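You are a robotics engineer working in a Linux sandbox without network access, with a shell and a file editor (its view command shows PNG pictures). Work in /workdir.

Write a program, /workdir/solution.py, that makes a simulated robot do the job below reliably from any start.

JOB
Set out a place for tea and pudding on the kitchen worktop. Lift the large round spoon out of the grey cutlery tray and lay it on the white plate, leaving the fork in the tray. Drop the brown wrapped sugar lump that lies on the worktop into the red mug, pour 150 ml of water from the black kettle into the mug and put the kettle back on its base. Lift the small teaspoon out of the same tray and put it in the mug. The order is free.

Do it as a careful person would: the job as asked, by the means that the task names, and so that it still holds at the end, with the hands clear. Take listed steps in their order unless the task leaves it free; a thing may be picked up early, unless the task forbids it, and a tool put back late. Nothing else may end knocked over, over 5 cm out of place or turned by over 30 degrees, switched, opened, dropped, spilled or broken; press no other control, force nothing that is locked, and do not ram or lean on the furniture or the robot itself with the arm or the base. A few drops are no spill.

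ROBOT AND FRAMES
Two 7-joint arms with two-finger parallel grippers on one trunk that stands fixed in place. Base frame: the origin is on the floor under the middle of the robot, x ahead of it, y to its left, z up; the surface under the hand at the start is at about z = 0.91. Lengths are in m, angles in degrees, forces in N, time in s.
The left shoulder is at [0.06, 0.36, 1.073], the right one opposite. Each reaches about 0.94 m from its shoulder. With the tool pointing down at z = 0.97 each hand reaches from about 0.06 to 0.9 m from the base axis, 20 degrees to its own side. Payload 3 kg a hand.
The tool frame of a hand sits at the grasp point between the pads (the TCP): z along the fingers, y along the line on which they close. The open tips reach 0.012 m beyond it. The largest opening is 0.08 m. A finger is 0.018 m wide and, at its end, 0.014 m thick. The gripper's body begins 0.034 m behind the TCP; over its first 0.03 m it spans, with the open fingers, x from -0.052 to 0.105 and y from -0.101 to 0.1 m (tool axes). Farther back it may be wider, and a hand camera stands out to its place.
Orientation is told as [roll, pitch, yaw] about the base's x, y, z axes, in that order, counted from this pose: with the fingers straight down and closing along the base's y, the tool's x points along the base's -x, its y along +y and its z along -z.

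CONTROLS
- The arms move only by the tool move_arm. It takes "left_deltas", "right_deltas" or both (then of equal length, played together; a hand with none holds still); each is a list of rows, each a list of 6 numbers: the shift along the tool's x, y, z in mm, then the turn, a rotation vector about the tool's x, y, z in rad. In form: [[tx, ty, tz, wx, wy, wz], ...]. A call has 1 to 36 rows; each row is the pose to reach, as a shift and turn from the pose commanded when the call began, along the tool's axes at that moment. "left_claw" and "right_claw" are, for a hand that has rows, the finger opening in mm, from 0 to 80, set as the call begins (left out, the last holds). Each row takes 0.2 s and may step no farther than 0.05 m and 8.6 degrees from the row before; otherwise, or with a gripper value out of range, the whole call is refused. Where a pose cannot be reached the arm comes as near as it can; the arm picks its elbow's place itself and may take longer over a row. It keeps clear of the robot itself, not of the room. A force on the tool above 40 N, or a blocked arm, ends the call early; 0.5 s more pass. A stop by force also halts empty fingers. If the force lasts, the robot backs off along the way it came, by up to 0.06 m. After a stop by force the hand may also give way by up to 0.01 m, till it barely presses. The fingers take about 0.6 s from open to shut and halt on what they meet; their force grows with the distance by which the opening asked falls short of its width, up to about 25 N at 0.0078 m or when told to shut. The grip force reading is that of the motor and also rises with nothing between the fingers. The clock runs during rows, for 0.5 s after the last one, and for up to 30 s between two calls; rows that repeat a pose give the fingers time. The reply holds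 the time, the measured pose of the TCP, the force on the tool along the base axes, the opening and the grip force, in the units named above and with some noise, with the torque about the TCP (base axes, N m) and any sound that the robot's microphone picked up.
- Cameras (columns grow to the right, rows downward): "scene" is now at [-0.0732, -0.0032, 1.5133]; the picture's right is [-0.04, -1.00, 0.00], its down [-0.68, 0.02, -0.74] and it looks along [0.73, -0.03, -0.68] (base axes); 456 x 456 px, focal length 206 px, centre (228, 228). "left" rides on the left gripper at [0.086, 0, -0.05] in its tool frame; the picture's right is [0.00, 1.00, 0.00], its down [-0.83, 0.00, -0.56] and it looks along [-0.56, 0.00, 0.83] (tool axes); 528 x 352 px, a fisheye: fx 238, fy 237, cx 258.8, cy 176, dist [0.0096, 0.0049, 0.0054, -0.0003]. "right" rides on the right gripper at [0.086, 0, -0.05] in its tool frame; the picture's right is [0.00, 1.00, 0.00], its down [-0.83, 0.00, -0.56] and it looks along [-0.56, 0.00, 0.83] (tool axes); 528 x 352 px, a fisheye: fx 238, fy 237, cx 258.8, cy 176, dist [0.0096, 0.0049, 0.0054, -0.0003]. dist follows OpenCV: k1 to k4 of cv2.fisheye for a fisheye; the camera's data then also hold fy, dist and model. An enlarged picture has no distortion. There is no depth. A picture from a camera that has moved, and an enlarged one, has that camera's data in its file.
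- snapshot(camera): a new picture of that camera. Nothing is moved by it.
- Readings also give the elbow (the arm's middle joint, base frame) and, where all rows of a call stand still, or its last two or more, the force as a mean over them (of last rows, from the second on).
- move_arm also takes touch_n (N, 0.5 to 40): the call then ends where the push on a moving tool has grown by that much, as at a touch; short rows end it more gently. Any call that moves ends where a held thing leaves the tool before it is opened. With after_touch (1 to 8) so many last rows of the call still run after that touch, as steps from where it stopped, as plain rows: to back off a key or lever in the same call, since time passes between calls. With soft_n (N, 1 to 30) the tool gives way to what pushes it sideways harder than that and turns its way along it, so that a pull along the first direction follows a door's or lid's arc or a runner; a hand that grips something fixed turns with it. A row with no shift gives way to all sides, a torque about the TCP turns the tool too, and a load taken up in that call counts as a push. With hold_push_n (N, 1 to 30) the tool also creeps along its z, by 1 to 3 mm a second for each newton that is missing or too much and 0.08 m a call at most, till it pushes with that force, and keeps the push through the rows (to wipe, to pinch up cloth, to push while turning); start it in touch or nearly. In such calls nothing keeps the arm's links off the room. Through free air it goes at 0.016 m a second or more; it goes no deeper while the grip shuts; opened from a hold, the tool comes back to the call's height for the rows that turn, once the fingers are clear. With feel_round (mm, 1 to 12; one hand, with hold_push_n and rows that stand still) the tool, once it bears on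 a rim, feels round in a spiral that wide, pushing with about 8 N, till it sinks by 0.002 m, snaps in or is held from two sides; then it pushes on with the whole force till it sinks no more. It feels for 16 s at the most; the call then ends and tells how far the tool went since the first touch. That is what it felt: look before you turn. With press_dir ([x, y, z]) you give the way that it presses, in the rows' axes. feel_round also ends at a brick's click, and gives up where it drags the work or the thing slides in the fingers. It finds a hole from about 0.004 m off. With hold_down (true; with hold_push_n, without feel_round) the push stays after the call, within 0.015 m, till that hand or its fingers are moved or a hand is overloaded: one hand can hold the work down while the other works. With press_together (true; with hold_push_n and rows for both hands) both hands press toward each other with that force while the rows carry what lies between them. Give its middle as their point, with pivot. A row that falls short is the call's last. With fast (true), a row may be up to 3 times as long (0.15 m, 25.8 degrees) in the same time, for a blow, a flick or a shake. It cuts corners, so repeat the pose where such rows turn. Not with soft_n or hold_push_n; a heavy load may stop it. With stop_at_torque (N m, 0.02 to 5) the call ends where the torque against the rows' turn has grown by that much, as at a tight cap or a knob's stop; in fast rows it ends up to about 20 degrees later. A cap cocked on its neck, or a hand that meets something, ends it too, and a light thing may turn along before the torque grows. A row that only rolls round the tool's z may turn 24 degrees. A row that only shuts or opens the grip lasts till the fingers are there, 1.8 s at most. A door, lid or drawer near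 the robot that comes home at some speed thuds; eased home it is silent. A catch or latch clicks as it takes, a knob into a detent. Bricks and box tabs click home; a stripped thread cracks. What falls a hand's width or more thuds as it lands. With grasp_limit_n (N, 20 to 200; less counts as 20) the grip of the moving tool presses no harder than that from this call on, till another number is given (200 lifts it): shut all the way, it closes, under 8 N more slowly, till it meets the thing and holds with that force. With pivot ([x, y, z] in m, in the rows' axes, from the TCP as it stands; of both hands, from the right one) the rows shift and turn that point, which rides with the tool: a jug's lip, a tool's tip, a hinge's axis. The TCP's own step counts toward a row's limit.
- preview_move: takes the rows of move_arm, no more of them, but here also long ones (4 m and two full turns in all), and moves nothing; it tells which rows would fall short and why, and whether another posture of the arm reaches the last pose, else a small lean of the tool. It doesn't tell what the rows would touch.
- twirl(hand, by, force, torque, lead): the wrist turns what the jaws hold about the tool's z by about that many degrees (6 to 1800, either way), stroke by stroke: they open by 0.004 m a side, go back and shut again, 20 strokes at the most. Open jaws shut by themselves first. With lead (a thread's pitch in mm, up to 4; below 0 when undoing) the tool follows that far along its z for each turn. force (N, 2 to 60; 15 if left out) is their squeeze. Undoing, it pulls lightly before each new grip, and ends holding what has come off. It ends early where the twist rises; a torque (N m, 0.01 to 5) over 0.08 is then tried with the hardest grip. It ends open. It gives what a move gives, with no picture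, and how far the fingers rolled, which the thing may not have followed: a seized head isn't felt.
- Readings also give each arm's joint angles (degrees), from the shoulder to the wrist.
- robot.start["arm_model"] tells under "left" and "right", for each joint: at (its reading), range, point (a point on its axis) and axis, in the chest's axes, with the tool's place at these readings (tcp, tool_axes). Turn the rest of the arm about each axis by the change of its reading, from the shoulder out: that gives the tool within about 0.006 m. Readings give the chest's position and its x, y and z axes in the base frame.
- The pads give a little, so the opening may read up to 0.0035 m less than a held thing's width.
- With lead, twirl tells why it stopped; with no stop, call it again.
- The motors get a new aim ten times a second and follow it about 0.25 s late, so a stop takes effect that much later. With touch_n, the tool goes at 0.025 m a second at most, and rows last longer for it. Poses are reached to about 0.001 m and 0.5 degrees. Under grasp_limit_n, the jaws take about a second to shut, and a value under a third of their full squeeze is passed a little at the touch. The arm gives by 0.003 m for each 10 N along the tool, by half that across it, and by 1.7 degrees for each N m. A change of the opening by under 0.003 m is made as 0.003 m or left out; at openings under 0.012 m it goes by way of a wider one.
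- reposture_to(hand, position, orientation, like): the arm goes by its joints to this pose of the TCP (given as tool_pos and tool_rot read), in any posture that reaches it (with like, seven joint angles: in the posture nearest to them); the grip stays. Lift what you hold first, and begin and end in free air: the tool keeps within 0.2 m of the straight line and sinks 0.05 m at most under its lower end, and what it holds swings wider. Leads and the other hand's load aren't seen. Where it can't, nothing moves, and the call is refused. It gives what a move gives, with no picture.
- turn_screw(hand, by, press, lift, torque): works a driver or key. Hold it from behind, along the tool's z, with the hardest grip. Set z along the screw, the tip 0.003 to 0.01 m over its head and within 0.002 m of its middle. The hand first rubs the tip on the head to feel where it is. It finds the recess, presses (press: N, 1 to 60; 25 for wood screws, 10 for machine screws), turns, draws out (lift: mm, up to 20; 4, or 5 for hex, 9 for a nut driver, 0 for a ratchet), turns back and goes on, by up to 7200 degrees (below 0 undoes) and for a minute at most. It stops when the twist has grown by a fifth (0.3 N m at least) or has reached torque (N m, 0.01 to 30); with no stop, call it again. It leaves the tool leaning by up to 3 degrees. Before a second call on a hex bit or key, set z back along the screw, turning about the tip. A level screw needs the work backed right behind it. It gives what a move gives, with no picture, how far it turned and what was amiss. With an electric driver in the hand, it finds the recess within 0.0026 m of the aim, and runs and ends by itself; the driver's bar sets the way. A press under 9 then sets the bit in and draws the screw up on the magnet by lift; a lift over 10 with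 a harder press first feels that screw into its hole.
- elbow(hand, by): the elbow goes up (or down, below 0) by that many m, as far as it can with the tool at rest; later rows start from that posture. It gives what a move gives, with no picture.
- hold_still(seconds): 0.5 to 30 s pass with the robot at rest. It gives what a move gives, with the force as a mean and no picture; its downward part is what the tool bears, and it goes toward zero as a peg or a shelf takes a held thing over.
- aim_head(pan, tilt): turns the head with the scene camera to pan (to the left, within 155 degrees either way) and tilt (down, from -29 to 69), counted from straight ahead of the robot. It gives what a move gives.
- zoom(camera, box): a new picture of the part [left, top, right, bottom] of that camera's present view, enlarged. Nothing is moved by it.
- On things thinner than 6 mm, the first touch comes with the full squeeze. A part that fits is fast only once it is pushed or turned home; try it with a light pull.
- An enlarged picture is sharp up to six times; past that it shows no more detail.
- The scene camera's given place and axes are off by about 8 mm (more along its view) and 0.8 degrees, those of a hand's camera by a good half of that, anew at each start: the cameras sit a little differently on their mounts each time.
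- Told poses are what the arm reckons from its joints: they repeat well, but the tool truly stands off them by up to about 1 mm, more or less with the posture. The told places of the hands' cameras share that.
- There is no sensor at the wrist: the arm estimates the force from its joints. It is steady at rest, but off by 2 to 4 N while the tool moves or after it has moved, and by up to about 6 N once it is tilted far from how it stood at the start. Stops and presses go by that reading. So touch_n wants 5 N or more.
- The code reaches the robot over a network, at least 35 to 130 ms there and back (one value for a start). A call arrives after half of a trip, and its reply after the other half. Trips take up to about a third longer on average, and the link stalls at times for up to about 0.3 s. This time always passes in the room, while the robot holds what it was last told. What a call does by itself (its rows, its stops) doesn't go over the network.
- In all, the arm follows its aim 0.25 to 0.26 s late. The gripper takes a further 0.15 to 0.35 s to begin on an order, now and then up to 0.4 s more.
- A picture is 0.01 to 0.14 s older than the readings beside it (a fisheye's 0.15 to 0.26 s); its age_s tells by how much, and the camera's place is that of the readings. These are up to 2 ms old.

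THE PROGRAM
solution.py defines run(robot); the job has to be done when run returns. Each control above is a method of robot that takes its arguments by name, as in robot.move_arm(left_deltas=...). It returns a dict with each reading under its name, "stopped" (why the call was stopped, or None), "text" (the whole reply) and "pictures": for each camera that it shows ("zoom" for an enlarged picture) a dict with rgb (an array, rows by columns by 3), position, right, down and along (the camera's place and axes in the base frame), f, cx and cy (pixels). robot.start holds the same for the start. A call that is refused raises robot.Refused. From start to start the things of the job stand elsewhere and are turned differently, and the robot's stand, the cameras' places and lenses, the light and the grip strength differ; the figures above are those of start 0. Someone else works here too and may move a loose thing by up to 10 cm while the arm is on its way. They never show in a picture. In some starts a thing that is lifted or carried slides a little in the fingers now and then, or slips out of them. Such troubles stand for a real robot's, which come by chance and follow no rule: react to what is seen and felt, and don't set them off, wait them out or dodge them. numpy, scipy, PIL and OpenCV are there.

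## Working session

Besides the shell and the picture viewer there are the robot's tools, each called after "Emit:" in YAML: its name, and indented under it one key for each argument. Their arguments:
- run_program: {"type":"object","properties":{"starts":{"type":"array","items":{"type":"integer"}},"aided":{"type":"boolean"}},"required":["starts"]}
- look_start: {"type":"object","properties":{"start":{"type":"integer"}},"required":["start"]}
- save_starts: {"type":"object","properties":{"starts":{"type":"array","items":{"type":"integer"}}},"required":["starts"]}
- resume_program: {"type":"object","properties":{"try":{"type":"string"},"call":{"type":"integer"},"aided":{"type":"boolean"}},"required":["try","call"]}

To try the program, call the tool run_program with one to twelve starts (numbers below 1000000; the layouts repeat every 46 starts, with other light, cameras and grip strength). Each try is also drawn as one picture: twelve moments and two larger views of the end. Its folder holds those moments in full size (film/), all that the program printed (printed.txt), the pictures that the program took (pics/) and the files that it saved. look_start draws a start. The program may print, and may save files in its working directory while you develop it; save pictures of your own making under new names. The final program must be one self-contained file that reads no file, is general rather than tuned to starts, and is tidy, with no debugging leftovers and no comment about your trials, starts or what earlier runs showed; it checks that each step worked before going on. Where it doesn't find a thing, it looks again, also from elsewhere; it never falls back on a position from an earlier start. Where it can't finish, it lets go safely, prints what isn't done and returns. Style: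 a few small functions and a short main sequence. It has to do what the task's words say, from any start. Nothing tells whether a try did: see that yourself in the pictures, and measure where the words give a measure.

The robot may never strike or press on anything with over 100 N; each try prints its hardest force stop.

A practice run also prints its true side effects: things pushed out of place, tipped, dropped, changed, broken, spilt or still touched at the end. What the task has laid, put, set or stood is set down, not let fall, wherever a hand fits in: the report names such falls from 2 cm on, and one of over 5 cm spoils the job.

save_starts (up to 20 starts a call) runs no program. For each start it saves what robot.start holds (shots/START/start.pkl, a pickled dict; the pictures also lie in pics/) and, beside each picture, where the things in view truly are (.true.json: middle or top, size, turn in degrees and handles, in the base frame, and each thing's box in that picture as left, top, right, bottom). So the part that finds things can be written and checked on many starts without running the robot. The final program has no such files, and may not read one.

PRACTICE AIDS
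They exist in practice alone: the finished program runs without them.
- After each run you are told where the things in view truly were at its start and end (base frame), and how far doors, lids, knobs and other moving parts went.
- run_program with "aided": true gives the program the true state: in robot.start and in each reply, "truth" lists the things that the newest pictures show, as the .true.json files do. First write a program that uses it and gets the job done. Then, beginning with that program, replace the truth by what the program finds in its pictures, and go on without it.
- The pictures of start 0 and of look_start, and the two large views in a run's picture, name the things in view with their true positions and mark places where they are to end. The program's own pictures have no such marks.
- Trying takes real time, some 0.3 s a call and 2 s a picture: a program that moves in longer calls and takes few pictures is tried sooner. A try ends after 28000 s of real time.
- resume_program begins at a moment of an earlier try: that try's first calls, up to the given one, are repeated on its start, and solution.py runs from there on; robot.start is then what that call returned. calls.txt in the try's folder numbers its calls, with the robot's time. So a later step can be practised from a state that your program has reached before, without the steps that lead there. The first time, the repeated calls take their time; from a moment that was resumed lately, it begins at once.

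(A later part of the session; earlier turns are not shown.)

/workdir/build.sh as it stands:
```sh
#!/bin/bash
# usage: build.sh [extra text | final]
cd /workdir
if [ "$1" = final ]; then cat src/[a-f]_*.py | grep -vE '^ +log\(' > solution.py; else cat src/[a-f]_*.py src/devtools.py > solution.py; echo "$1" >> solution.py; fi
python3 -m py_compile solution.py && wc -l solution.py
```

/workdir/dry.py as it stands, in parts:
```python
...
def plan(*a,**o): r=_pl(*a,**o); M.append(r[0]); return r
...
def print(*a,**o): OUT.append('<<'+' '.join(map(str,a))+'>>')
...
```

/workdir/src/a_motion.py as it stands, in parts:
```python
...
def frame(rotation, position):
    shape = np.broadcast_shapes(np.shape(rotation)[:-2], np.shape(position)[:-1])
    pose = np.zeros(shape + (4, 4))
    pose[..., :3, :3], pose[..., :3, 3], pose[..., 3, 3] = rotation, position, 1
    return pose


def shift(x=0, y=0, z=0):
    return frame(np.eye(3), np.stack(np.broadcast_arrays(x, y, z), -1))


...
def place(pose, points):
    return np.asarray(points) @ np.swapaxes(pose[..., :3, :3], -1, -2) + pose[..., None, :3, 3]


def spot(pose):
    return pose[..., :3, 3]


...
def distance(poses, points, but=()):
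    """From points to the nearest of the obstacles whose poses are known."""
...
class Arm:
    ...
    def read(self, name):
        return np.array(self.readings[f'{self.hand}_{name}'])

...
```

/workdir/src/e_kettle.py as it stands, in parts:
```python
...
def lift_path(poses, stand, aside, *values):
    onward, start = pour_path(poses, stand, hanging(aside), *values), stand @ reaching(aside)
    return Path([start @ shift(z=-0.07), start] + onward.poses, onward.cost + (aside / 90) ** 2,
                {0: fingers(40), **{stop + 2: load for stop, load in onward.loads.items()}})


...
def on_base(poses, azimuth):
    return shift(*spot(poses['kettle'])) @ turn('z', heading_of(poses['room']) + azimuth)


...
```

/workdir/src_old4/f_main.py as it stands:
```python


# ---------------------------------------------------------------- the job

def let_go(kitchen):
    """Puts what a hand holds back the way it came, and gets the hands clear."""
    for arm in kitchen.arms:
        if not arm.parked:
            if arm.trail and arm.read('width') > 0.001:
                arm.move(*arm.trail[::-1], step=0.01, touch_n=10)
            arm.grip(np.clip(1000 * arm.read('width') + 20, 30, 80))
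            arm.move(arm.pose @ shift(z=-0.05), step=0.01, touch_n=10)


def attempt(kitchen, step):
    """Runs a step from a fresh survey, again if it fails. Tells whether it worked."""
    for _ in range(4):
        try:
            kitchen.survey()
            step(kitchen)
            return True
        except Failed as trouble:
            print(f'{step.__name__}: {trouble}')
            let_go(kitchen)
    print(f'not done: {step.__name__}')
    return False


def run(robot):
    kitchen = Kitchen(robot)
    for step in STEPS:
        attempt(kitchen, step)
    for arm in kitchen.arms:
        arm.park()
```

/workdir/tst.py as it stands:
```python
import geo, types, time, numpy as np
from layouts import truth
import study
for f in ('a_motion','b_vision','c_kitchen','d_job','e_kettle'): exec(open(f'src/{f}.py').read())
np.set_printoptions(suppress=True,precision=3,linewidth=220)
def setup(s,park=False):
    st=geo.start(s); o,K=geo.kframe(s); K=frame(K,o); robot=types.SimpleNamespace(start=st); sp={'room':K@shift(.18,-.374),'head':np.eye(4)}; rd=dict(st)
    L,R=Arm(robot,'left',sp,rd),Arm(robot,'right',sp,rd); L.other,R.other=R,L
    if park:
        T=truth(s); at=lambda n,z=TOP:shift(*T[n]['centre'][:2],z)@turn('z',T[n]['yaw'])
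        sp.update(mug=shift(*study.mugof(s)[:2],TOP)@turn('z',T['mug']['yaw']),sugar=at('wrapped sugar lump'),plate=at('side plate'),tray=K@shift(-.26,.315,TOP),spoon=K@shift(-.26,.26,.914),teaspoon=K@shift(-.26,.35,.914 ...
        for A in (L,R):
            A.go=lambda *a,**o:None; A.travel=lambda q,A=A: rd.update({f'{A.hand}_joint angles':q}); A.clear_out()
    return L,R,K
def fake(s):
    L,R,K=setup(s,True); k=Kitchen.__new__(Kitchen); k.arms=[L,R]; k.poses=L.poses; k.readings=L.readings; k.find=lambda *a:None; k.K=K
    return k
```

```bash
cd /workdir; export OMP_NUM_THREADS=1 OPENBLAS_NUM_THREADS=1; pkill -f dry.py; cut -c1-1200 mine/dry1.txt | tail -n +2; ./build.sh ''; cat > k6.py <<'E'
exec(open('tst.py').read())
import sys
def log(*a): pass
for s in (31,12,45):
    k=fake(s); P=k.poses; room=P['room']; print(s,'plate',spot(inv(room)@P['plate']),'sugar',spot(inv(room)@P['sugar']),'mug',spot(inv(room)@P['mug']))
    x, y = np.mgrid[-0.55:-0.38:0.005, 0.1:0.4:0.005].reshape(2, -1)
    places = frame(P['mug'][:3, :3], spot(room @ shift(x, y, TOP)))
    free = distance(P, place(places, [(0, 0, 0.01), (0.04, 0, 0.01)]), ['room worktop', 'mug', 'handle']).min(1)
    i=np.argmax(5 * np.minimum(free, 0.07) - np.hypot(x + 0.5, y - 0.3)); print(' goal',x[i],y[i],free[i],flush=True)
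    if s!=31: continue
    for gx,gy in [(x[i],y[i])]+[(a,b) for a in (-.55,-.48,-.4) for b in (.12,.2,.3,.4)]:
        P['mug']=room@shift(gx,gy,TOP); out=[]
        for A in k.arms:
            m,v,q=A.plan(lambda turned, *values: lift_path(P, on_base(P, turned), *values),[(90, 300), (-30, 30)] + POUR_BOUNDS,False,['kettle'],6); out.append('%s %.2f %s'%(A.hand,m,v.round(2).tolist()))
        print('  ',gx,gy,*out,flush=True)
E
(python3 k6.py > mine/k6.txt 2>&1; python3 dry.py "[45,33,42,36,16,17,30,12,6,9,13,5,25,3]" > mine/dry1.txt 2>&1) > /dev/null 2>&1 &
```

```text
1500 solution.py
```

Emit:
run_program:
  starts: [31,45,263,41,43,44,36,12]
  aided: true

```text
start 31: the program ran to its end; ended at 1291 s after 635 calls; force stops 0; side effects: none; picture: runs/055_start31/film.png
truly, at the start (base frame, m): spoon middle [0.4, 0.025, 0.917], turned 0.0 degrees; side plate middle [0.371, -0.214, 0.921], turned -165.0 degrees; wrapped sugar lump middle [0.543, -0.412, 0.916], turned 16.0 degrees; mug middle [0.487, -0.553, 0.956], turned 21.0 degrees; kettle middle [0.666, -0.264, 1.03], turned -78.0 degrees; teaspoon middle [0.4, 0.115, 0.917], turned 0.0 degrees; kettle lid middle [0.661, -0.239, 1.136], turned to -0.0 degrees (shut 0.0, open 82.0); spoon tray middle [0.4, 0.08, 0.925], turned 90.0 degrees
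truly, at the end (base frame, m): spoon middle [0.365, -0.222, 0.934], turned 77.0 degrees; side plate middle [0.371, -0.214, 0.921], turned -165.0 degrees; mug middle [0.487, -0.55, 0.956], turned 13.0 degrees; kettle middle [0.632, -0.217, 1.03], turned 142.0 degrees; teaspoon middle [0.46, -0.556, 0.971], turned -3.0 degrees; kettle lid middle [0.652, -0.233, 1.136], turned to -0.0 degrees (shut 0.0, open 82.0); tap lever middle [0.623, 0.426, 1.064], turned to -0.0 degrees (shut 0.0, open 28.0); dish cloth middle [0.608, 0.505, 0.997], its own corners [[0.633, 0.47, 0.944], [0.598, 0.556, 0.957], [0.579, 0.551, 0.958], [0.611, 0.464, 0.945]], 20% lying open
truly, parts that move: kettle lid turns from 0 (shut) to 82 (open) degrees: -0 at the start, -0 to -0 on the way, -0 at the end; tap lever turns from 0 (shut) to 28 (open) degrees: -0 at the start, -0 to -0 on the way, -0 at the end; kettle switch turns from 0 (shut) to 14 (open) degrees: 0 at the start, 0 to 0 on the way, 0 at the end; cutlery drawer slides from 0 (shut) to 420 (open) mm: 0 at the start, 0 to 0 on the way, 0 at the end; dishwasher start key slides from 0 (shut) to 3 (open) mm: -0 at the start, -0 to -0 on the way, -0 at the end; portion drawer slides from 0 (shut) to 420 (open) mm: 0 at the start, 0 to 0 on the way, 0 at the end; glass cupboard door turns from 0 (shut) to 95 (open) degrees: 0 at the start, 0 to 0 on the way, 0 at the end; plate cupboard door turns from 0 (shut) to 95 (open) degrees: 0 at the start, 0 to 0 on the way, 0 at the end
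the right arm has no room to go on

start 45: the program ran to its end; ended at 1376 s after 570 calls; force stops 0; side effects: none; picture: runs/055_start45/film.png
truly, at the start (base frame, m): spoon middle [0.548, 0.442, 0.917], turned 45.0 degrees; side plate middle [0.69, 0.239, 0.921], turned 128.0 degrees; wrapped sugar lump middle [0.923, 0.122, 0.916], turned -83.0 degrees; mug middle [0.909, -0.014, 0.956], turned 111.0 degrees; kettle middle [0.94, 0.426, 1.03], turned -33.0 degrees; teaspoon middle [0.484, 0.505, 0.917], turned 45.0 degrees; spoon tray middle [0.509, 0.481, 0.925], turned 135.0 degrees; fork middle [0.449, 0.541, 0.917], turned 45.0 degrees; dishwasher rinse key middle [0.335, 0.44, 0.835], slid to -0.0 (shut 0.0, open 0.003)
truly, at the end (base frame, m): spoon middle [0.678, 0.245, 0.934], turned -59.0 degrees; side plate middle [0.69, 0.239, 0.921], turned 128.0 degrees; wrapped sugar lump middle [0.923, 0.122, 0.916], turned -83.0 degrees; mug middle [0.905, -0.002, 0.956], turned 103.0 degrees; kettle middle [0.908, 0.415, 1.03], turned -106.0 degrees; kettle base top [0.916, 0.442, 0.927], turned 44.0 degrees; teaspoon middle [0.484, 0.505, 0.917], turned 45.0 degrees; fork middle [0.449, 0.541, 0.917], turned 45.0 degrees; tap lever middle [0.423, 0.883, 1.064], turned to -0.0 degrees (shut 0.0, open 28.0); spoon tray middle [0.509, 0.481, 0.925], turned 135.0 degrees
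truly, parts that move: dishwasher rinse key slides from 0 (shut) to 3 (open) mm: -0 at the start, -0 to -0 on the way, -0 at the end; dishwasher quick key slides from 0 (shut) to 3 (open) mm: -0 at the start, -0 to -0 on the way, -0 at the end; dishwasher start key slides from 0 (shut) to 3 (open) mm: -0 at the start, -0 to -0 on the way, -0 at the end; tap lever turns from 0 (shut) to 28 (open) degrees: -0 at the start, -0 to -0 on the way, -0 at the end; cutlery drawer slides from 0 (shut) to 420 (open) mm: 0 at the start, 0 to 0 on the way, 0 at the end; kettle switch turns from 0 (shut) to 14 (open) degrees: 0 at the start, 0 to 0 on the way, 0 at the end; portion drawer slides from 0 (shut) to 420 (open) mm: 0 at the start, 0 to 0 on the way, 0 at the end; kettle lid turns from 0 (shut) to 82 (open) degrees: -0 at the start, -0 to 0.2 on the way, -0 at the end
no arm can handle the sugar
no arm can handle the sugar
no arm can handle the sugar
no arm can handle the sugar
no arm can handle the sugar
no arm can handle the sugar
no arm can handle the sugar
no arm can handle the sugar
not done: drop sugar
no arm can handle the teaspoon
no arm can handle the teaspoon
no arm can handle the teaspoon
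no arm can handle the teaspoon
no arm can handle the teaspoon
no arm can handle the teaspoon
no arm can handle the teaspoon
no arm can handle the teaspoon
not done: stand teaspoon

start 263: the program ran to its end; ended at 635 s after 330 calls; force stops 0; side effects: none; picture: runs/055_start263/film.png
truly, at the start (base frame, m): spoon middle [0.55, 0.175, 0.917], turned 0.0 degrees; side plate middle [0.574, -0.031, 0.921], turned 174.0 degrees; wrapped sugar lump middle [0.428, -0.262, 0.916], turned 179.0 degrees; mug middle [0.657, -0.323, 0.956], turned -100.0 degrees; kettle middle [0.816, -0.114, 1.03], turned -78.0 degrees; teaspoon middle [0.55, 0.265, 0.917], turned 0.0 degrees; spoon tray middle [0.55, 0.23, 0.925], turned 90.0 degrees; fork middle [0.55, 0.315, 0.917], turned 0.0 degrees; kettle lid middle [0.811, -0.089, 1.136], turned to -0.0 degrees (shut 0.0, open 82.0)
truly, at the end (base frame, m): spoon middle [0.581, -0.02, 0.934], turned -117.0 degrees; side plate middle [0.574, -0.031, 0.921], turned 174.0 degrees; mug middle [0.645, -0.324, 0.956], turned -97.0 degrees; kettle middle [0.78, -0.071, 1.03], turned 149.0 degrees; teaspoon middle [0.636, -0.284, 0.979], turned -27.0 degrees
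truly, parts that move: kettle lid turns from 0 (shut) to 82 (open) degrees: -0 at the start, -0 to -0 on the way, -0 at the end; kettle switch turns from 0 (shut) to 14 (open) degrees: 0 at the start, 0 to 0 on the way, 0 at the end; cutlery drawer slides from 0 (shut) to 420 (open) mm: 0 at the start, 0 to 0 on the way, 0 at the end; portion drawer slides from 0 (shut) to 420 (open) mm: 0 at the start, 0 to 0 on the way, 0 at the end; dishwasher quick key slides from 0 (shut) to 3 (open) mm: -0 at the start, -0 to -0 on the way, -0 at the end; dishwasher power key slides from 0 (shut) to 3 (open) mm: -0 at the start, -0 to -0 on the way, -0 at the end; dishwasher eco key slides from 0 (shut) to 3 (open) mm: -0 at the start, -0 to -0 on the way, -0 at the end; tap lever turns from 0 (shut) to 28 (open) degrees: -0 at the start, -0 to -0 on the way, -0 at the end
the right arm has no room to go on

start 41: the program ran to its end; ended at 677 s after 366 calls; force stops 0; side effects: none; picture: runs/055_start41/film.png
truly, at the start (base frame, m): spoon middle [0.6, 0.275, 0.917], turned 0.0 degrees; side plate middle [0.56, 0.09, 0.921], turned 0.0 degrees; wrapped sugar lump middle [0.469, -0.207, 0.916], turned -96.0 degrees; mug middle [0.651, -0.112, 0.956], turned -36.0 degrees; kettle middle [0.866, -0.014, 1.03], turned -78.0 degrees; teaspoon middle [0.6, 0.365, 0.917], turned 0.0 degrees; kettle lid middle [0.861, 0.011, 1.136], turned to -0.0 degrees (shut 0.0, open 82.0); kettle switch middle [0.78, -0.057, 0.948], turned to 0.0 degrees (shut 0.0, open 14.0); spoon tray middle [0.6, 0.33, 0.925], turned 90.0 degrees; fork middle [0.6, 0.415, 0.917], turned 0.0 degrees
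truly, at the end (base frame, m): spoon middle [0.56, 0.097, 0.934], turned -106.0 degrees; side plate middle [0.56, 0.09, 0.921], turned 0.0 degrees; mug middle [0.65, -0.111, 0.956], turned -31.0 degrees; kettle middle [0.832, 0.032, 1.03], turned 148.0 degrees; kettle base top [0.86, 0.015, 0.927], turned 0.0 degrees; teaspoon middle [0.634, -0.111, 0.971], turned 103.0 degrees
truly, parts that move: kettle lid turns from 0 (shut) to 82 (open) degrees: -0 at the start, -0 to -0 on the way, -0 at the end; kettle switch turns from 0 (shut) to 14 (open) degrees: 0 at the start, 0 to 0 on the way, 0 at the end; drinks cupboard door turns from 0 (shut) to 105 (open) degrees: 0 at the start, 0 to 0 on the way, 0 at the end; cutlery drawer slides from 0 (shut) to 420 (open) mm: 0 at the start, 0 to 0 on the way, 0 at the end; portion drawer slides from 0 (shut) to 420 (open) mm: 0 at the start, 0 to 0 on the way, 0 at the end; dishwasher rinse key slides from 0 (shut) to 3 (open) mm: -0 at the start, -0 to -0 on the way, -0 at the end; dishwasher quick key slides from 0 (shut) to 3 (open) mm: -0 at the start, -0 to -0 on the way, -0 at the end; dishwasher eco key slides from 0 (shut) to 3 (open) mm: -0 at the start, -0 to -0 on the way, -0 at the end

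start 43: the program ran to its end; ended at 767 s after 404 calls; force stops 0; side effects: none; picture: runs/055_start43/film.png
truly, at the start (base frame, m): spoon middle [0.6, 0.275, 0.917], turned 0.0 degrees; side plate middle [0.532, 0.058, 0.921], turned -169.0 degrees; wrapped sugar lump middle [0.532, -0.275, 0.916], turned -33.0 degrees; mug middle [0.646, -0.182, 0.956], turned 17.0 degrees; kettle middle [0.866, -0.014, 1.03], turned -78.0 degrees; teaspoon middle [0.6, 0.365, 0.917], turned 0.0 degrees; kettle lid middle [0.861, 0.011, 1.136], turned to -0.0 degrees (shut 0.0, open 82.0); kettle switch middle [0.78, -0.057, 0.948], turned to 0.0 degrees (shut 0.0, open 14.0)
truly, at the end (base frame, m): spoon middle [0.53, 0.046, 0.934], turned 67.0 degrees; side plate middle [0.532, 0.058, 0.921], turned -169.0 degrees; mug middle [0.646, -0.179, 0.956], turned 24.0 degrees; kettle middle [0.832, 0.033, 1.03], turned 147.0 degrees; kettle base top [0.86, 0.015, 0.927], turned 0.0 degrees; teaspoon middle [0.626, -0.199, 0.98], turned 80.0 degrees
truly, parts that move: kettle lid turns from 0 (shut) to 82 (open) degrees: -0 at the start, -0 to -0 on the way, -0 at the end; kettle switch turns from 0 (shut) to 14 (open) degrees: 0 at the start, 0 to 0 on the way, 0 at the end; drinks cupboard door turns from 0 (shut) to 105 (open) degrees: 0 at the start, 0 to 0 on the way, 0 at the end; cutlery drawer slides from 0 (shut) to 420 (open) mm: 0 at the start, 0 to 0 on the way, 0 at the end; portion drawer slides from 0 (shut) to 420 (open) mm: 0 at the start, 0 to 0 on the way, 0 at the end; dishwasher rinse key slides from 0 (shut) to 3 (open) mm: -0 at the start, -0 to -0 on the way, -0 at the end; dishwasher quick key slides from 0 (shut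) to 3 (open) mm: -0 at the start, -0 to -0 on the way, -0 at the end; plate cupboard door turns from 0 (shut) to 95 (open) degrees: 0 at the start, 0 to 0 on the way, 0 at the end
the spoon has been moved

start 44: the program ran to its end; ended at 752 s after 376 calls; force stops 0; side effects: none; picture: runs/055_start44/film.png
truly, at the start (base frame, m): spoon middle [0.6, 0.275, 0.917], turned 0.0 degrees; side plate middle [0.588, 0.06, 0.921], turned 4.0 degrees; wrapped sugar lump middle [0.726, -0.317, 0.916], turned 67.0 degrees; mug middle [0.641, -0.125, 0.956], turned 124.0 degrees; kettle middle [0.866, -0.014, 1.03], turned -78.0 degrees; teaspoon middle [0.6, 0.365, 0.917], turned 0.0 degrees; spoon tray middle [0.6, 0.33, 0.925], turned 90.0 degrees; fork middle [0.6, 0.415, 0.917], turned 0.0 degrees; kettle lid middle [0.861, 0.011, 1.136], turned to -0.0 degrees (shut 0.0, open 82.0)
truly, at the end (base frame, m): spoon middle [0.592, 0.072, 0.934], turned -107.0 degrees; side plate middle [0.588, 0.06, 0.921], turned 3.0 degrees; mug middle [0.636, -0.129, 0.956], turned 126.0 degrees; kettle middle [0.828, 0.024, 1.03], turned 163.0 degrees; kettle base top [0.86, 0.015, 0.927], turned 0.0 degrees; teaspoon middle [0.656, -0.144, 0.97], turned -179.0 degrees
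truly, parts that move: kettle lid turns from 0 (shut) to 82 (open) degrees: -0 at the start, -0 to -0 on the way, -0 at the end; drinks cupboard door turns from 0 (shut) to 105 (open) degrees: 0 at the start, 0 to 0 on the way, 0 at the end; kettle switch turns from 0 (shut) to 14 (open) degrees: 0 at the start, 0 to 0 on the way, 0 at the end; cutlery drawer slides from 0 (shut) to 420 (open) mm: 0 at the start, 0 to 0 on the way, 0 at the end; dishwasher start key slides from 0 (shut) to 3 (open) mm: -0 at the start, -0 to -0 on the way, -0 at the end; portion drawer slides from 0 (shut) to 420 (open) mm: 0 at the start, 0 to 0 on the way, 0 at the end; tap lever turns from 0 (shut) to 28 (open) degrees: -0 at the start, -0 to -0 on the way, -0 at the end; dishwasher rinse key slides from 0 (shut) to 3 (open) mm: -0 at the start, -0 to -0 on the way, -0 at the end

start 36: the program ran to its end; ended at 728 s after 356 calls; force stops 0; side effects: none; picture: runs/055_start36/film.png
truly, at the start (base frame, m): spoon middle [0.55, -0.025, 0.917], turned 0.0 degrees; side plate middle [0.528, -0.247, 0.921], turned -3.0 degrees; wrapped sugar lump middle [0.507, -0.482, 0.916], turned 42.0 degrees; mug middle [0.565, -0.622, 0.956], turned -172.0 degrees; kettle middle [0.816, -0.314, 1.03], turned -78.0 degrees; teaspoon middle [0.55, 0.065, 0.917], turned 0.0 degrees; kettle lid middle [0.811, -0.289, 1.136], turned to -0.0 degrees (shut 0.0, open 82.0); kettle switch middle [0.73, -0.357, 0.948], turned to 0.0 degrees (shut 0.0, open 14.0); spoon tray middle [0.55, 0.03, 0.925], turned 90.0 degrees
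truly, at the end (base frame, m): spoon middle [0.529, -0.266, 0.933], turned 80.0 degrees; side plate middle [0.528, -0.247, 0.921], turned -3.0 degrees; mug middle [0.564, -0.604, 0.956], turned -171.0 degrees; kettle middle [0.78, -0.27, 1.03], turned 157.0 degrees
truly, parts that move: kettle lid turns from 0 (shut) to 82 (open) degrees: -0 at the start, -0 to -0 on the way, -0 at the end; kettle switch turns from 0 (shut) to 14 (open) degrees: 0 at the start, 0 to 0 on the way, 0 at the end; cutlery drawer slides from 0 (shut) to 420 (open) mm: 0 at the start, 0 to 0 on the way, 0 at the end; portion drawer slides from 0 (shut) to 420 (open) mm: 0 at the start, 0 to 0 on the way, 0 at the end; dishwasher start key slides from 0 (shut) to 3 (open) mm: -0 at the start, -0 to -0 on the way, -0 at the end; dishwasher rinse key slides from 0 (shut) to 3 (open) mm: -0 at the start, -0 to -0 on the way, -0 at the end; tap lever turns from 0 (shut) to 28 (open) degrees: -0 at the start, -0 to -0 on the way, -0 at the end; dishwasher quick key slides from 0 (shut) to 3 (open) mm: -0 at the start, -0 to -0 on the way, -0 at the end

start 12: the program ran to its end; ended at 864 s after 427 calls; force stops 0; side effects: none; picture: runs/055_start12/film.png
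truly, at the start (base frame, m): spoon middle [0.4, 0.125, 0.917], turned 0.0 degrees; side plate middle [0.311, -0.089, 0.921], turned -8.0 degrees; wrapped sugar lump middle [0.371, -0.448, 0.916], turned 84.0 degrees; mug middle [0.418, -0.273, 0.956], turned 32.0 degrees; kettle middle [0.666, -0.164, 1.03], turned -78.0 degrees; teaspoon middle [0.4, 0.215, 0.917], turned 0.0 degrees; kettle lid middle [0.661, -0.139, 1.136], turned to -0.0 degrees (shut 0.0, open 82.0); spoon tray middle [0.4, 0.18, 0.925], turned 90.0 degrees
truly, at the end (base frame, m): spoon middle [0.311, -0.084, 0.935], turned -115.0 degrees; side plate middle [0.311, -0.089, 0.921], turned -7.0 degrees; mug middle [0.415, -0.269, 0.956], turned 42.0 degrees; kettle middle [0.627, -0.132, 1.03], turned 177.0 degrees; teaspoon middle [0.393, -0.288, 0.971], turned 55.0 degrees; tap lever middle [0.623, 0.526, 1.064], turned to -0.0 degrees (shut 0.0, open 28.0); kettle lid middle [0.652, -0.134, 1.136], turned to -0.0 degrees (shut 0.0, open 82.0); dish cloth middle [0.608, 0.605, 0.997], its own corners [[0.633, 0.57, 0.944], [0.598, 0.656, 0.957], [0.579, 0.651, 0.958], [0.611, 0.564, 0.945]], 20% lying open
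truly, parts that move: kettle lid turns from 0 (shut) to 82 (open) degrees: -0 at the start, -0 to -0 on the way, -0 at the end; glass cupboard door turns from 0 (shut) to 95 (open) degrees: 0 at the start, 0 to 0 on the way, 0 at the end; tap lever turns from 0 (shut) to 28 (open) degrees: -0 at the start, -0 to -0 on the way, -0 at the end; kettle switch turns from 0 (shut) to 14 (open) degrees: 0 at the start, 0 to 0 on the way, 0 at the end; cutlery drawer slides from 0 (shut) to 420 (open) mm: 0 at the start, 0 to 0 on the way, 0 at the end; portion drawer slides from 0 (shut) to 420 (open) mm: 0 at the start, 0 to 0 on the way, 0 at the end; plate cupboard door turns from 0 (shut) to 95 (open) degrees: 0 at the start, 0 to 0 on the way, 0 at the end; fridge door turns from 0 (shut) to 105 (open) degrees: 0 at the start, 0 to 0 on the way, 0 at the end
the right arm has no room to go on
```

```bash
cd /workdir; for d in runs/055*; do echo "## $d"; grep -E "PRINT|STOP|TEXT|swerve|FORESEE|DEVIATES|REFUSED" $d/log.txt | grep -v "no arm can" | cut -c1-190 | awk '{k=$4 $NF $(NF-1); if (c[k]++<4) print}' | head -24;  grep -E "dip .* volume" $d/log.txt | awk '{printf "%.1f/%.1f:%.0f ",$5,$7,$9} END {print ""}'; done; cat mine/k6.txt
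```

```text
## runs/055_start12
[6 3 6] swerve left -0.013 -0.013 [ 0.  -0.1  0.   0.1  0.  -0.1  0. ]
[6 3 6] FORESEE left 4 -0.013 -0.013 0.005 ['go', 'clear_out', 'get_ready']
[53 109 209] FORESEE right 8 0.013 0.013 0.018 ['go', 'stroke', 'turn_kettle']
[55 114 213] FORESEE right 32 0.044 0.038 -0.009 ['go', 'stroke', 'turn_kettle']
[58 124 221] swerve right 0.013 0.015 [ 10.4  -0.6 -12.9   0.5   3.2  -2.3  -2.2]
[171 330 917] FORESEE right 18 0.123 0.031 0.005 ['go', 'serve', 'pour_water']
[281 566 1291] FORESEE right 30 0.119 0.034 0.002 ['go', 'bring', 'stand_teaspoon']
[285 575 1300] swerve right -0.008 -0.008 [-9.8 -1.3  8.3 -0.2  4.4  1.4 -4.6]
[285 575 1300] FORESEE right 26 0.035 -0.008 -0.024 ['go', 'stand_teaspoon', 'safely']
[286 578 1302] swerve right -0.008 -0.007 [-18.7  -1.1  16.8  -0.4   2.6   1.9  -4.6]
[286 578 1302] FORESEE right 18 0.017 -0.008 -0.013 ['go', 'stand_teaspoon', 'safely']
[286 578 1302] PRINT the right arm has no room to go on
[286 578 1302] swerve right 0.013 0.013 [ 9.3 -0.2 -8.5  0.2 -1.3 -0.9  2.1]
[286 578 1302] FORESEE right 36 0.017 0.013 0.008 ['let_go', 'safely', 'attempt']
[327 689 1446] swerve right 0.012 0.012 [-1.   0.2  0.9  0.   0.8 -0.2 -0.8]
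[327 689 1446] FORESEE right 24 0.094 0.012 -0.002 ['go', 'stand_teaspoon', 'safely']
[328 692 1448] swerve right 0.012 0.012 [-1.7  0.2  1.4  0.1  0.5 -0.2 -0.7]
[328 692 1448] FORESEE right 16 0.022 0.012 0.009 ['go', 'stand_teaspoon', 'safely']
74.5/3.5:0 78.0/3.5:0 81.5/3.5:0 85.0/3.5:0 88.5/3.5:8 91.2/6.0:51 91.6/5.2:86 92.5/5.2:118 92.3/4.1:137 91.8/3.2:149 
## runs/055_start263
[54 99 161] FORESEE right 32 0.03 0.03 -0.031 ['go', 'stroke', 'turn_kettle']
[287 553 1176] swerve right 0.006 0.006 [-9.4 -0.1  9.5  0.  -1.2  0.   0.9]
[287 553 1176] FORESEE right 9 0.07 0.006 0.001 ['go', 'release', 'move_mug']
[288 556 1178] swerve right 0.006 0.006 [-6.6 -0.   6.7  0.   0.2 -0.  -0.1]
[288 556 1178] FORESEE right 1 0.014 0.006 0.006 ['go', 'release', 'move_mug']
[288 556 1178] PRINT the right arm has no room to go on
[289 557 1180] swerve right -0.01 -0.01 [-6.6 -0.   6.7  0.   0.2 -0.  -0.1]
[289 557 1180] FORESEE right 5 0.015 -0.01 -0.012 ['let_go', 'safely', 'attempt']
[290 558 1180] swerve right -0.01 -0.01 [-6.1  0.   6.2  0.1  0.3 -0.1 -0.3]
[290 558 1180] FORESEE right 4 0.008 -0.01 -0.011 ['let_go', 'safely', 'attempt']
74.5/3.5:0 78.0/3.5:0 81.5/3.5:0 85.0/3.5:0 88.5/3.5:28 89.9/4.1:66 90.6/3.9:100 91.4/3.8:132 90.4/2.0:149 
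## runs/055_start31
[56 120 328] swerve right 0.008 0.008 [-0.  -0.1 -0.  -0.   0.   0.1 -0. ]
[56 120 328] FORESEE right 8 0.009 0.008 0.003 ['go', 'stroke', 'turn_kettle']
[57 123 329] swerve right 0.007 0.012 [-0.5  3.2  0.1 -0.5  6.2  1.2 -4.3]
[198 448 625] FORESEE right 14 0.066 0.016 0.004 ['go', 'pour', 'serve']
[231 499 709] swerve right 0.013 0.013 [ 0.5  0.  -0.4 -0.1 -0.3  0.1  0.3]
[231 499 709] FORESEE right 8 0.101 0.013 0.007 ['go', 'pour', 'serve']
[237 505 731] FORESEE right 8 0.014 0.014 0.024 ['go', 'pour', 'serve']
[239 512 764] swerve right 0.012 0.012 [-3.3 -0.   2.4  0.1  2.2 -0.1 -2.2]
[239 512 764] FORESEE right 8 0.1 0.012 0.006 ['go', 'pour', 'serve']
[240 514 776] swerve right 0.012 0.012 [-8.4  0.   6.7 -0.   4.7 -0.  -4.2]
[248 524 844] swerve right 0.009 0.009 [-6.2  0.3  4.4 -0.1  4.2  0.1 -4.1]
[249 527 854] swerve right 0.009 0.009 [-10.1   0.3   8.   -0.    5.7   0.   -5. ]
[257 538 911] swerve right 0.006 0.006 [-7.7  0.3  5.4 -0.1  5.1  0.1 -5. ]
[258 540 917] swerve right 0.006 0.006 [-5.5  0.2  4.4 -0.1  3.1  0.1 -2.7]
[259 540 920] DEVIATES move_arm right from [ 14.2 -37.2  -5.6 140.3  -0.7  68.4 -83.7] want [ 14.3 -35.2  -5.9 138.8  -0.6  67.7 -84.2] got [ 14.5 -35.1  -6.1 138.7  -0.7  67.9 -84.4] gap 0.
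[266 551 960] swerve right 0.008 0.008 [-5.1  0.3  3.6  0.   3.4  0.  -3.4]
[267 553 966] swerve right 0.008 0.008 [-6.8  0.3  5.4 -0.1  3.9  0.1 -3.5]
[275 564 1009] swerve right 0.005 0.005 [-6.5  0.4  4.6 -0.1  4.3  0.2 -4.2]
[276 566 1016] swerve right 0.005 0.005 [-8.9  0.5  7.1 -0.   5.   0.2 -4.4]
[292 599 1067] PRINT the right arm has no room to go on
[521 1090 1889] swerve right 0.005 0.006 [-9.6  0.3  8.1  0.1  6.  -0.3 -6.2]
[521 1090 1889] FORESEE right 26 0.089 0.005 -0.014 ['go', 'stand_teaspoon', 'safely']
[522 1093 1891] swerve right 0.005 0.006 [-13.3  -0.1  11.2   0.1   3.8  -0.3  -5.9]
[522 1093 1891] FORESEE right 20 0.016 0.005 -0.005 ['go', 'stand_teaspoon', 'safely']
74.5/3.5:0 78.0/3.5:0 81.5/3.5:0 85.0/3.5:0 88.5/3.5:0 92.0/3.5:0 95.5/3.5:11 98.0/5.7:51 98.6/5.2:86 74.5/3.5:115 78.0/3.5:115 81.5/3.5:115 85.0/3.5:117 88.5/3.5:117 92.0/3.5:132 92.1/3.2:141 92.0/2.9:149 
## runs/055_start36
[60 143 248] FORESEE right 8 0.012 0.012 0.015 ['go', 'stroke', 'turn_kettle']
[62 148 251] FORESEE right 32 0.046 0.046 -0.016 ['go', 'stroke', 'turn_kettle']
[65 157 259] swerve right 0.014 0.014 [-6.7 -4.1 10.  -0.4 -6.3  2.1  3.6]
[65 157 259] FORESEE right 5 0.047 0.014 0.011 ['go', 'release', 'stroke']
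[270 558 1206] swerve right 0.013 0.014 [ 9.8 -1.4 -8.6 -0.1 -4.4  0.6  4. ]
[270 558 1206] FORESEE right 27 0.132 0.013 -0.012 ['go', 'stand_teaspoon', 'safely']
[271 562 1208] swerve right 0.013 0.014 [  9.9   0.3 -10.2   0.1   0.4  -0.   -0.6]
[271 562 1208] FORESEE right 15 0.034 0.013 0.009 ['go', 'stand_teaspoon', 'safely']
74.5/3.5:0 78.0/3.5:0 81.5/3.5:0 85.0/3.5:0 88.5/3.5:8 91.2/6.0:41 92.2/6.1:77 93.1/6.0:109 93.4/5.6:135 92.6/4.0:147 
## runs/055_start41
[58 103 155] swerve right 0.01 0.01 [ 0.  -0.  -0.   0.1 -0.  -0.  -0. ]
[58 103 155] FORESEE right 8 0.01 0.01 0.008 ['go', 'stroke', 'turn_kettle']
[60 108 158] FORESEE right 32 0.011 0.011 -0.01 ['go', 'stroke', 'turn_kettle']
74.5/3.5:0 78.0/3.5:0 81.5/3.5:0 85.0/3.5:0 88.5/3.5:4 92.0/3.5:51 92.1/2.4:81 93.4/2.9:117 93.1/1.6:137 92.5/0.5:147 
## runs/055_start43
[58 108 163] FORESEE right 8 0.014 0.014 0.013 ['go', 'stroke', 'turn_kettle']
[60 113 166] FORESEE right 32 0.016 0.016 -0.006 ['go', 'stroke', 'turn_kettle']
[355 669 1254] PRINT the spoon has been moved
74.5/3.5:0 78.0/3.5:0 81.5/3.5:0 85.0/3.5:0 88.5/3.5:2 92.0/3.5:43 92.5/2.9:79 93.4/2.9:113 93.4/2.0:137 92.6/0.5:147 
## runs/055_start44
[58 111 164] FORESEE right 24 0.039 0.039 -0.005 ['go', 'stroke', 'turn_kettle']
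74.5/3.5:0 78.0/3.5:0 81.5/3.5:0 85.0/3.5:0 88.5/3.5:2 92.0/3.5:43 92.5/2.9:75 93.6/3.2:109 93.9/2.5:135 93.0/1.0:147 
## runs/055_start45
[359 839 1548] PRINT not done: drop sugar
[371 882 1600] swerve left 0.014 0.014 [-0.2  0.1  0.2 -0.  -0.1 -0.   0. ]
[371 882 1600] FORESEE left 6 0.059 0.014 0.011 ['let_go', 'safely', 'attempt']
[422 1027 1782] swerve left 0.013 0.014 [ 14.6   0.7 -15.6   0.    2.2  -0.1  -2. ]
[422 1027 1782] FORESEE left 5 0.061 0.013 0.01 ['let_go', 'safely', 'attempt']
[458 1130 1910] swerve left 0.006 0.006 [ 10.9   0.3 -11.4   0.    1.3   0.2  -1.1]
[458 1130 1910] FORESEE left 6 0.056 0.006 0.003 ['let_go', 'safely', 'attempt']
[459 1133 1912] swerve left 0.006 0.006 [ 8.2  0.2 -8.7 -0.   1.1  0.1 -1. ]
[459 1133 1912] FORESEE left 1 0.014 0.006 0.006 ['let_go', 'safely', 'attempt']
[501 1242 2031] PRINT not done: stand teaspoon
74.5/3.5:0 78.0/3.5:0 81.5/3.5:0 85.0/3.5:0 88.5/3.5:30 89.7/3.9:70 90.4/3.5:100 91.4/3.8:130 90.7/2.2:147 
31 plate [-0.469  0.395  0.91 ] sugar [-0.297  0.197  0.91 ] mug [-0.371  0.049  0.91 ]
 goal -0.5 0.21500000000000002 0.07078667
   -0.5 0.21500000000000002 left -0.09 [161.03, -29.6, 90.23, 0.2, -0.13, 0.04, 0.05] right 1.14 [137.1, -0.37, 99.31, -0.33, -0.04, 0.01, 0.04]
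   -0.55 0.12 left -0.12 [195.89, 26.37, 157.16, -0.53, -0.03, 0.03, 0.01] right 1.09 [144.75, 14.44, 94.28, -0.21, -0.08, -0.1, 0.02]
   -0.55 0.2 left -0.08 [90.97, -29.91, 24.7, 0.47, -0.15, 0.1, 0.02] right 1.15 [129.66, 11.39, 91.78, -0.48, -0.02, -0.1, 0.02]
   -0.55 0.3 left -0.06 [200.32, 29.99, 150.42, -0.95, -0.03, 0.06, 0.03] right 1.17 [140.34, 10.29, 103.78, -0.48, -0.02, -0.01, 0.03]
   -0.55 0.4 left 1.18 [190.2, 9.33, 133.46, -0.6, 0.0, 0.08, 0.05] right 1.12 [110.16, 6.06, 96.14, -0.01, -0.06, 0.09, 0.05]
   -0.48 0.12 left -0.11 [211.97, 25.75, 175.11, -0.63, -0.06, 0.08, 0.03] right 1.12 [140.6, -8.3, 86.54, -0.35, -0.07, 0.01, 0.03]
   -0.48 0.2 left -0.10 [156.46, -29.95, 81.87, 0.4, -0.15, -0.06, 0.04] right 0.89 [113.54, 13.3, 95.85, 0.06, 0.05, 0.1, 0.06]
   -0.48 0.3 left -0.07 [200.39, 30.0, 153.38, -0.97, -0.14, -0.0, 0.02] right 1.17 [152.63, -8.04, 103.2, -0.59, -0.03, 0.08, 0.0]
   -0.48 0.4 left -0.04 [184.21, 7.6, 137.44, 0.01, 0.0, 0.05, 0.04] right 1.26 [133.35, 4.96, 102.11, 0.39, 0.02, 0.02, 0.04]
   -0.4 0.12 left -0.13 [206.88, 28.05, 183.39, -0.53, -0.08, -0.03, 0.01] right -0.03 [132.26, -10.13, 91.58, 0.01, -0.0, -0.08, 0.05]
   -0.4 0.2 left -0.10 [198.81, 24.83, 165.8, -0.95, -0.1, -0.05, 0.05] right 0.41 [99.84, -26.15, 95.63, -0.0, -0.03, 0.05, 0.01]
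   -0.4 0.3 left -0.07 [209.48, 27.58, 183.14, -0.32, -0.02, -0.1, 0.03] right 1.18 [121.82, -5.7, 94.27, 0.58, 0.0, 0.02, 0.04]
   -0.4 0.4 left -0.05 [159.28, -28.87, 94.44, 0.0, -0.05, -0.1, 0.06] right 1.23 [126.27, -18.18, 84.79, 1.0, -0.0, 0.05, 0.01]
12 plate [-0.529  0.42   0.91 ] sugar [-0.469  0.061  0.91 ] mug [-0.439  0.226  0.91 ]
 goal -0.48000000000000004 0.255 0.07099822
45 plate [-0.483  0.39   0.91 ] sugar [-0.401  0.142  0.91 ] mug [-0.515  0.038  0.91 ]
 goal -0.525 0.19 0.07002333
```

```bash
cd /workdir; cut -c1-700 mine/dry1.txt; pgrep -f dry.py
```

```text
goal [-0.515  0.038  0.91 ] off 0.149 45 mug:l1.02++ pour:l1.45 turn:l1.31 turn:l1.43 turn:l1.57 lift:l1.38 <<no arm can carry the kettle on>> pour:l1.43 turn:l1.58 lift:l1.46 pour:l1.46 lift:l1.44 sugar:l1.16++ SWERVE:take:0.006>0.006 cut:take teaspoon:l1.19++ <<no arm can handle the mug>> <<not done: return mug>>  {('take', 'mug', 14): 0.01, ('bring', 'mug', 14): 0.01} | yaw 4 legs 173 7205 worst 0.014 349s route 2 max 0.1
goal [-0.33   0.155  0.91 ] off 0.0 33 pour:r1.54 turn:r1.22++ cut:stroke turn:r1.57 lift:r1.53   | yaw 0 legs 90 3246 worst 0.018 54s route 1 max 0.1
goal [-0.451  0.049  0.91 ] off 0.013 42 pour:r1.35 turn:r1.10++ turn:r1.56 lift:r1.36 cut:serve mug:l1.03++ SWERVE:bring:-0.002>-0.001 cut:bring SWERVE:move_mug:0.001>0.003 SWERVE:move_mug:0.003>0.004 cut:move_mug SWERVE:move_mug:0.007>0.007 SWERVE:release:-7.197>0.083  {('bring', 'mug', 14): 0.008, ('move_mug', 'mug', 14): 0.005} | yaw -2 legs 103 3901 worst 0.004 71s route 2 max 0.7
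goal [-0.406  0.04   0.91 ] off 0.006 36 pour:r1.49 turn:r1.15++ cut:stroke turn:r1.56 lift:r1.51 sugar:r1.23 cut:stand_teaspoon mug:r1.17++  {('stroke', 'cupboards', 17): 0.012} | yaw -4 legs 87 3223 worst 0.006 73s route 1 max 0.1
goal [-0.373  0.175  0.91 ] off 0.0 16 pour:l1.48 turn:r1.23 SWERVE:stroke:0.008>0.008 cut:stroke turn:r1.58 lift:r1.47 sugar:r0.97++  {('stroke', 'cupboards', 14): 0.008, ('release', 'cupboards', 17): 0.016} | yaw -3 legs 101 3848 worst 0.004 91s route 6 max 2.0
goal [-0.465  0.039  0.91 ] off 0.007 17 pour:r1.46 turn:r1.10++ cut:stroke turn:r1.57 lift:r1.45 cut:stand_teaspoon mug:r1.13++  {('stroke', 'cupboards', 17): 0.015, ('stroke', 'head', 5): 0.015, ('stand_teaspoon', 'cupboards', 14): 0.015} | yaw 5 legs 82 2876 worst 0.007 180s route 4 max 0.9
goal [-0.533  0.042  0.91 ] off 0.022 30 pour:l1.48 turn:r1.24 cut:stroke turn:l1.58 lift:r1.48 mug:l0.89++ carry_mug_on:l1.18+ SWERVE:bring:0.009>0.009 cut:bring SWERVE:move_mug:0.009>0.009 SWERVE:release:0.008>0.008 cut:release  {('stroke', 'cupboards', 14): 0.012, ('bring', 'cabinet', 17): 0.009, ('move_mug', 'cabinet', 17): 0.009, ('release', 'cabinet', 17): 0.008} | yaw -0 legs 112 4416 worst 0.004 147s route 13 max 1.9
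goal [-0.439  0.226  0.91 ] off 0.002 12 pour:r1.25+ turn:r1.10++ SWERVE:stroke:0.009>0.009 cut:stroke SWERVE:stroke:0.013>0.025 turn:l1.56 lift:r1.23+ carry_on:r1.21 sugar:l1.11++ teaspoon:r1.25+  {('stroke', 'cabinet', 9): 0.009} | yaw 4 legs 124 4393 worst 0.004 154s route 7 max 1.4
goal [-0.563  0.072  0.91 ] off 0.007 6 pour:l1.45 turn:l1.26 turn:l1.57 lift:l1.47 teaspoon:l1.21   | yaw 3 legs 82 3070 worst 0.009 46s route 1 max 0.2
goal [-0.549  0.237  0.91 ] off 0.0 9 pour:r1.25 turn:r1.07++ turn:r1.46 turn:r1.57 lift:r1.24+ sugar:r1.22 <<no arm can handle the teaspoon>> SWERVE:let_go:0.012>0.014 SWERVE:let_go:0.014>0.014 SWERVE:let_go:0.005>0.006 cut:let_go <<not done: stand teaspoon>>  {('let_go', 'cupboards', 14): 0.005, ('let_go', 'cupboards', 17): 0.014} | yaw 3 legs 158 6273 worst 0.006 275s route 8 max 0.7
goal [-0.529  0.214  0.91 ] off 0.0 13 pour:r1.45 turn:r1.13++ SWERVE:stroke:0.011>0.011 cut:stroke SWERVE:stroke:0.013>0.013 SWERVE:stroke:0.013>0.014 SWERVE:stroke:0.013>0.017 turn:r1.57 lift:r1.40  {('stroke', 'cupboards', 17): 0.011, ('stroke', 'cupboards', 13): 0.013, ('stroke', 'head', 5): 0.013, ('release', 'cupboards', 17): 0.015} | yaw -6 legs 63 2181 worst 0.005 57s route 1 max 0.1
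goal [-0.393  0.056  0.91 ] off 0.006 5 pour:r1.46 turn:r1.16++ SWERVE:stroke:0.008>0.015 SWERVE:release:0.013>0.015 turn:r1.54 turn:r1.57 lift:r1.47 SWERVE:stand_teaspoon:0.010>0.011 cut:stand_teaspoon  {('stroke', 'cupboards', 14): 0.015, ('release', 'head', 8): 0.015, ('stand_teaspoon', 'cupboards', 14): 0.01} | yaw 5 legs 100 3763 worst 0.004 66s route 2 max 0.5
goal [-0.289  0.079  0.91 ] off 0.006 25 pour:r1.48 turn:r1.24 SWERVE:stroke:0.013>0.013 turn:r1.58 lift:r1.50 SWERVE:serve:-0.092>0.071 mug:r0.76++ cut:bring  {('stroke', 'cupboards', 14): 0.013, ('stroke', 'cabinet', 6): 0.014} | yaw 0 legs 114 4437 worst 0.007 68s route 5 max 0.8
goal [-0.334  0.072  0.91 ] off 0.014 3 pour:r1.46 turn:r1.27 turn:r1.58 lift:r1.43 mug:r0.74++ cut:release  {('release', 'cabinet', 15): 0.014} | yaw -0 legs 117 4629 worst 0.004 66s route 6 max 1.5
```

```bash
cd /workdir; export OMP_NUM_THREADS=1 OPENBLAS_NUM_THREADS=1; cat runs/055*/stray.txt | python3 -c "
import sys,numpy as np
R=[l.split() for l in sys.stdin]; A=np.array([[float(x) for x in r[2:4]] for r in R])
for a,b in ((0,5),(5,10),(10,20),(20,40),(40,60),(60,100),(100,150),(150,400)):
    m=(A[:,0]>=a)&(A[:,0]<b); print(a,b,m.sum(),np.percentile(A[m,1]*1000,[50,90,99,100]).round(1))
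for r in sorted(R,key=lambda r:-float(r[3]))[:8]: print(*r)
"; grep -h "leant" runs/055*/log.txt runs/055*/printed.txt | head
```

```text
0 5 459 [ 1.2  2.8  5.1 29.1]
5 10 65 [1.5 2.9 5.2 5.8]
10 20 158 [ 1.4  4.5 11.3 13.2]
20 40 159 [ 1.7  4.4  9.2 15.7]
40 60 35 [2.2 5.7 8.7 9.4]
60 100 43 [ 3.5  9.7 14.1 15.2]
100 150 24 [ 3.8  7.2 13.2 14.4]
150 400 10 [ 4.1 16.6 25.4 26.4]
527 left 0.2 0.0291 22.1 76.2 10.8 21.7 6.6 44.0 -27.5 22.0 76.1 10.9 21.8 6.6 44.0 -27.6 21.5 71.2 10.0 30.8 8.1 40.1 -28.3
325 right 165.6 0.0264 34.1 28.4 35.0 108.9 -50.7 48.7 -81.4 29.8 -49.5 -11.0 158.6 -5.9 64.0 -201.9 35.5 -50.5 -15.7 158.3 -10.5 64.9 -197.5
33 left 36.9 0.0157 20.6 57.8 10.0 57.4 18.1 16.5 -33.0 23.7 75.6 7.6 28.1 14.4 27.8 -27.7 20.9 74.7 15.7 30.4 4.1 27.0 -24.9
61 right 155.3 0.0155 89.9 -30.3 -87.4 125.4 24.1 26.2 -103.1 -4.5 -14.0 17.1 149.7 41.1 -8.7 -59.4 -0.4 -13.4 14.4 148.5 50.4 -9.8 -68.0
358 right 88.7 0.0152 1.8 -4.8 35.7 136.3 -101.1 74.3 -45.4 16.3 -37.8 30.3 135.9 -24.9 95.1 -62.5 12.7 -39.1 33.1 135.9 -23.7 94.5 -64.1
81 left 114.6 0.0144 22.0 71.5 -59.3 30.4 12.0 52.5 -67.5 15.1 34.0 -16.0 88.7 17.5 2.9 -130.1 11.9 33.9 -13.0 88.7 9.1 2.3 -123.2
187 right 10.9 0.0132 44.3 29.6 -6.3 97.5 -99.5 71.5 -50.6 49.0 26.1 -3.8 102.7 -96.7 77.9 -49.9 49.3 27.2 -4.0 102.7 -97.6 78.7 -48.5
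35 left 88.5 0.0125 21.0 74.4 15.3 31.0 4.0 26.5 -24.2 -5.3 40.2 34.1 98.9 10.3 -1.5 -37.7 -7.2 41.6 35.7 98.4 4.1 -1.4 -33.3
```

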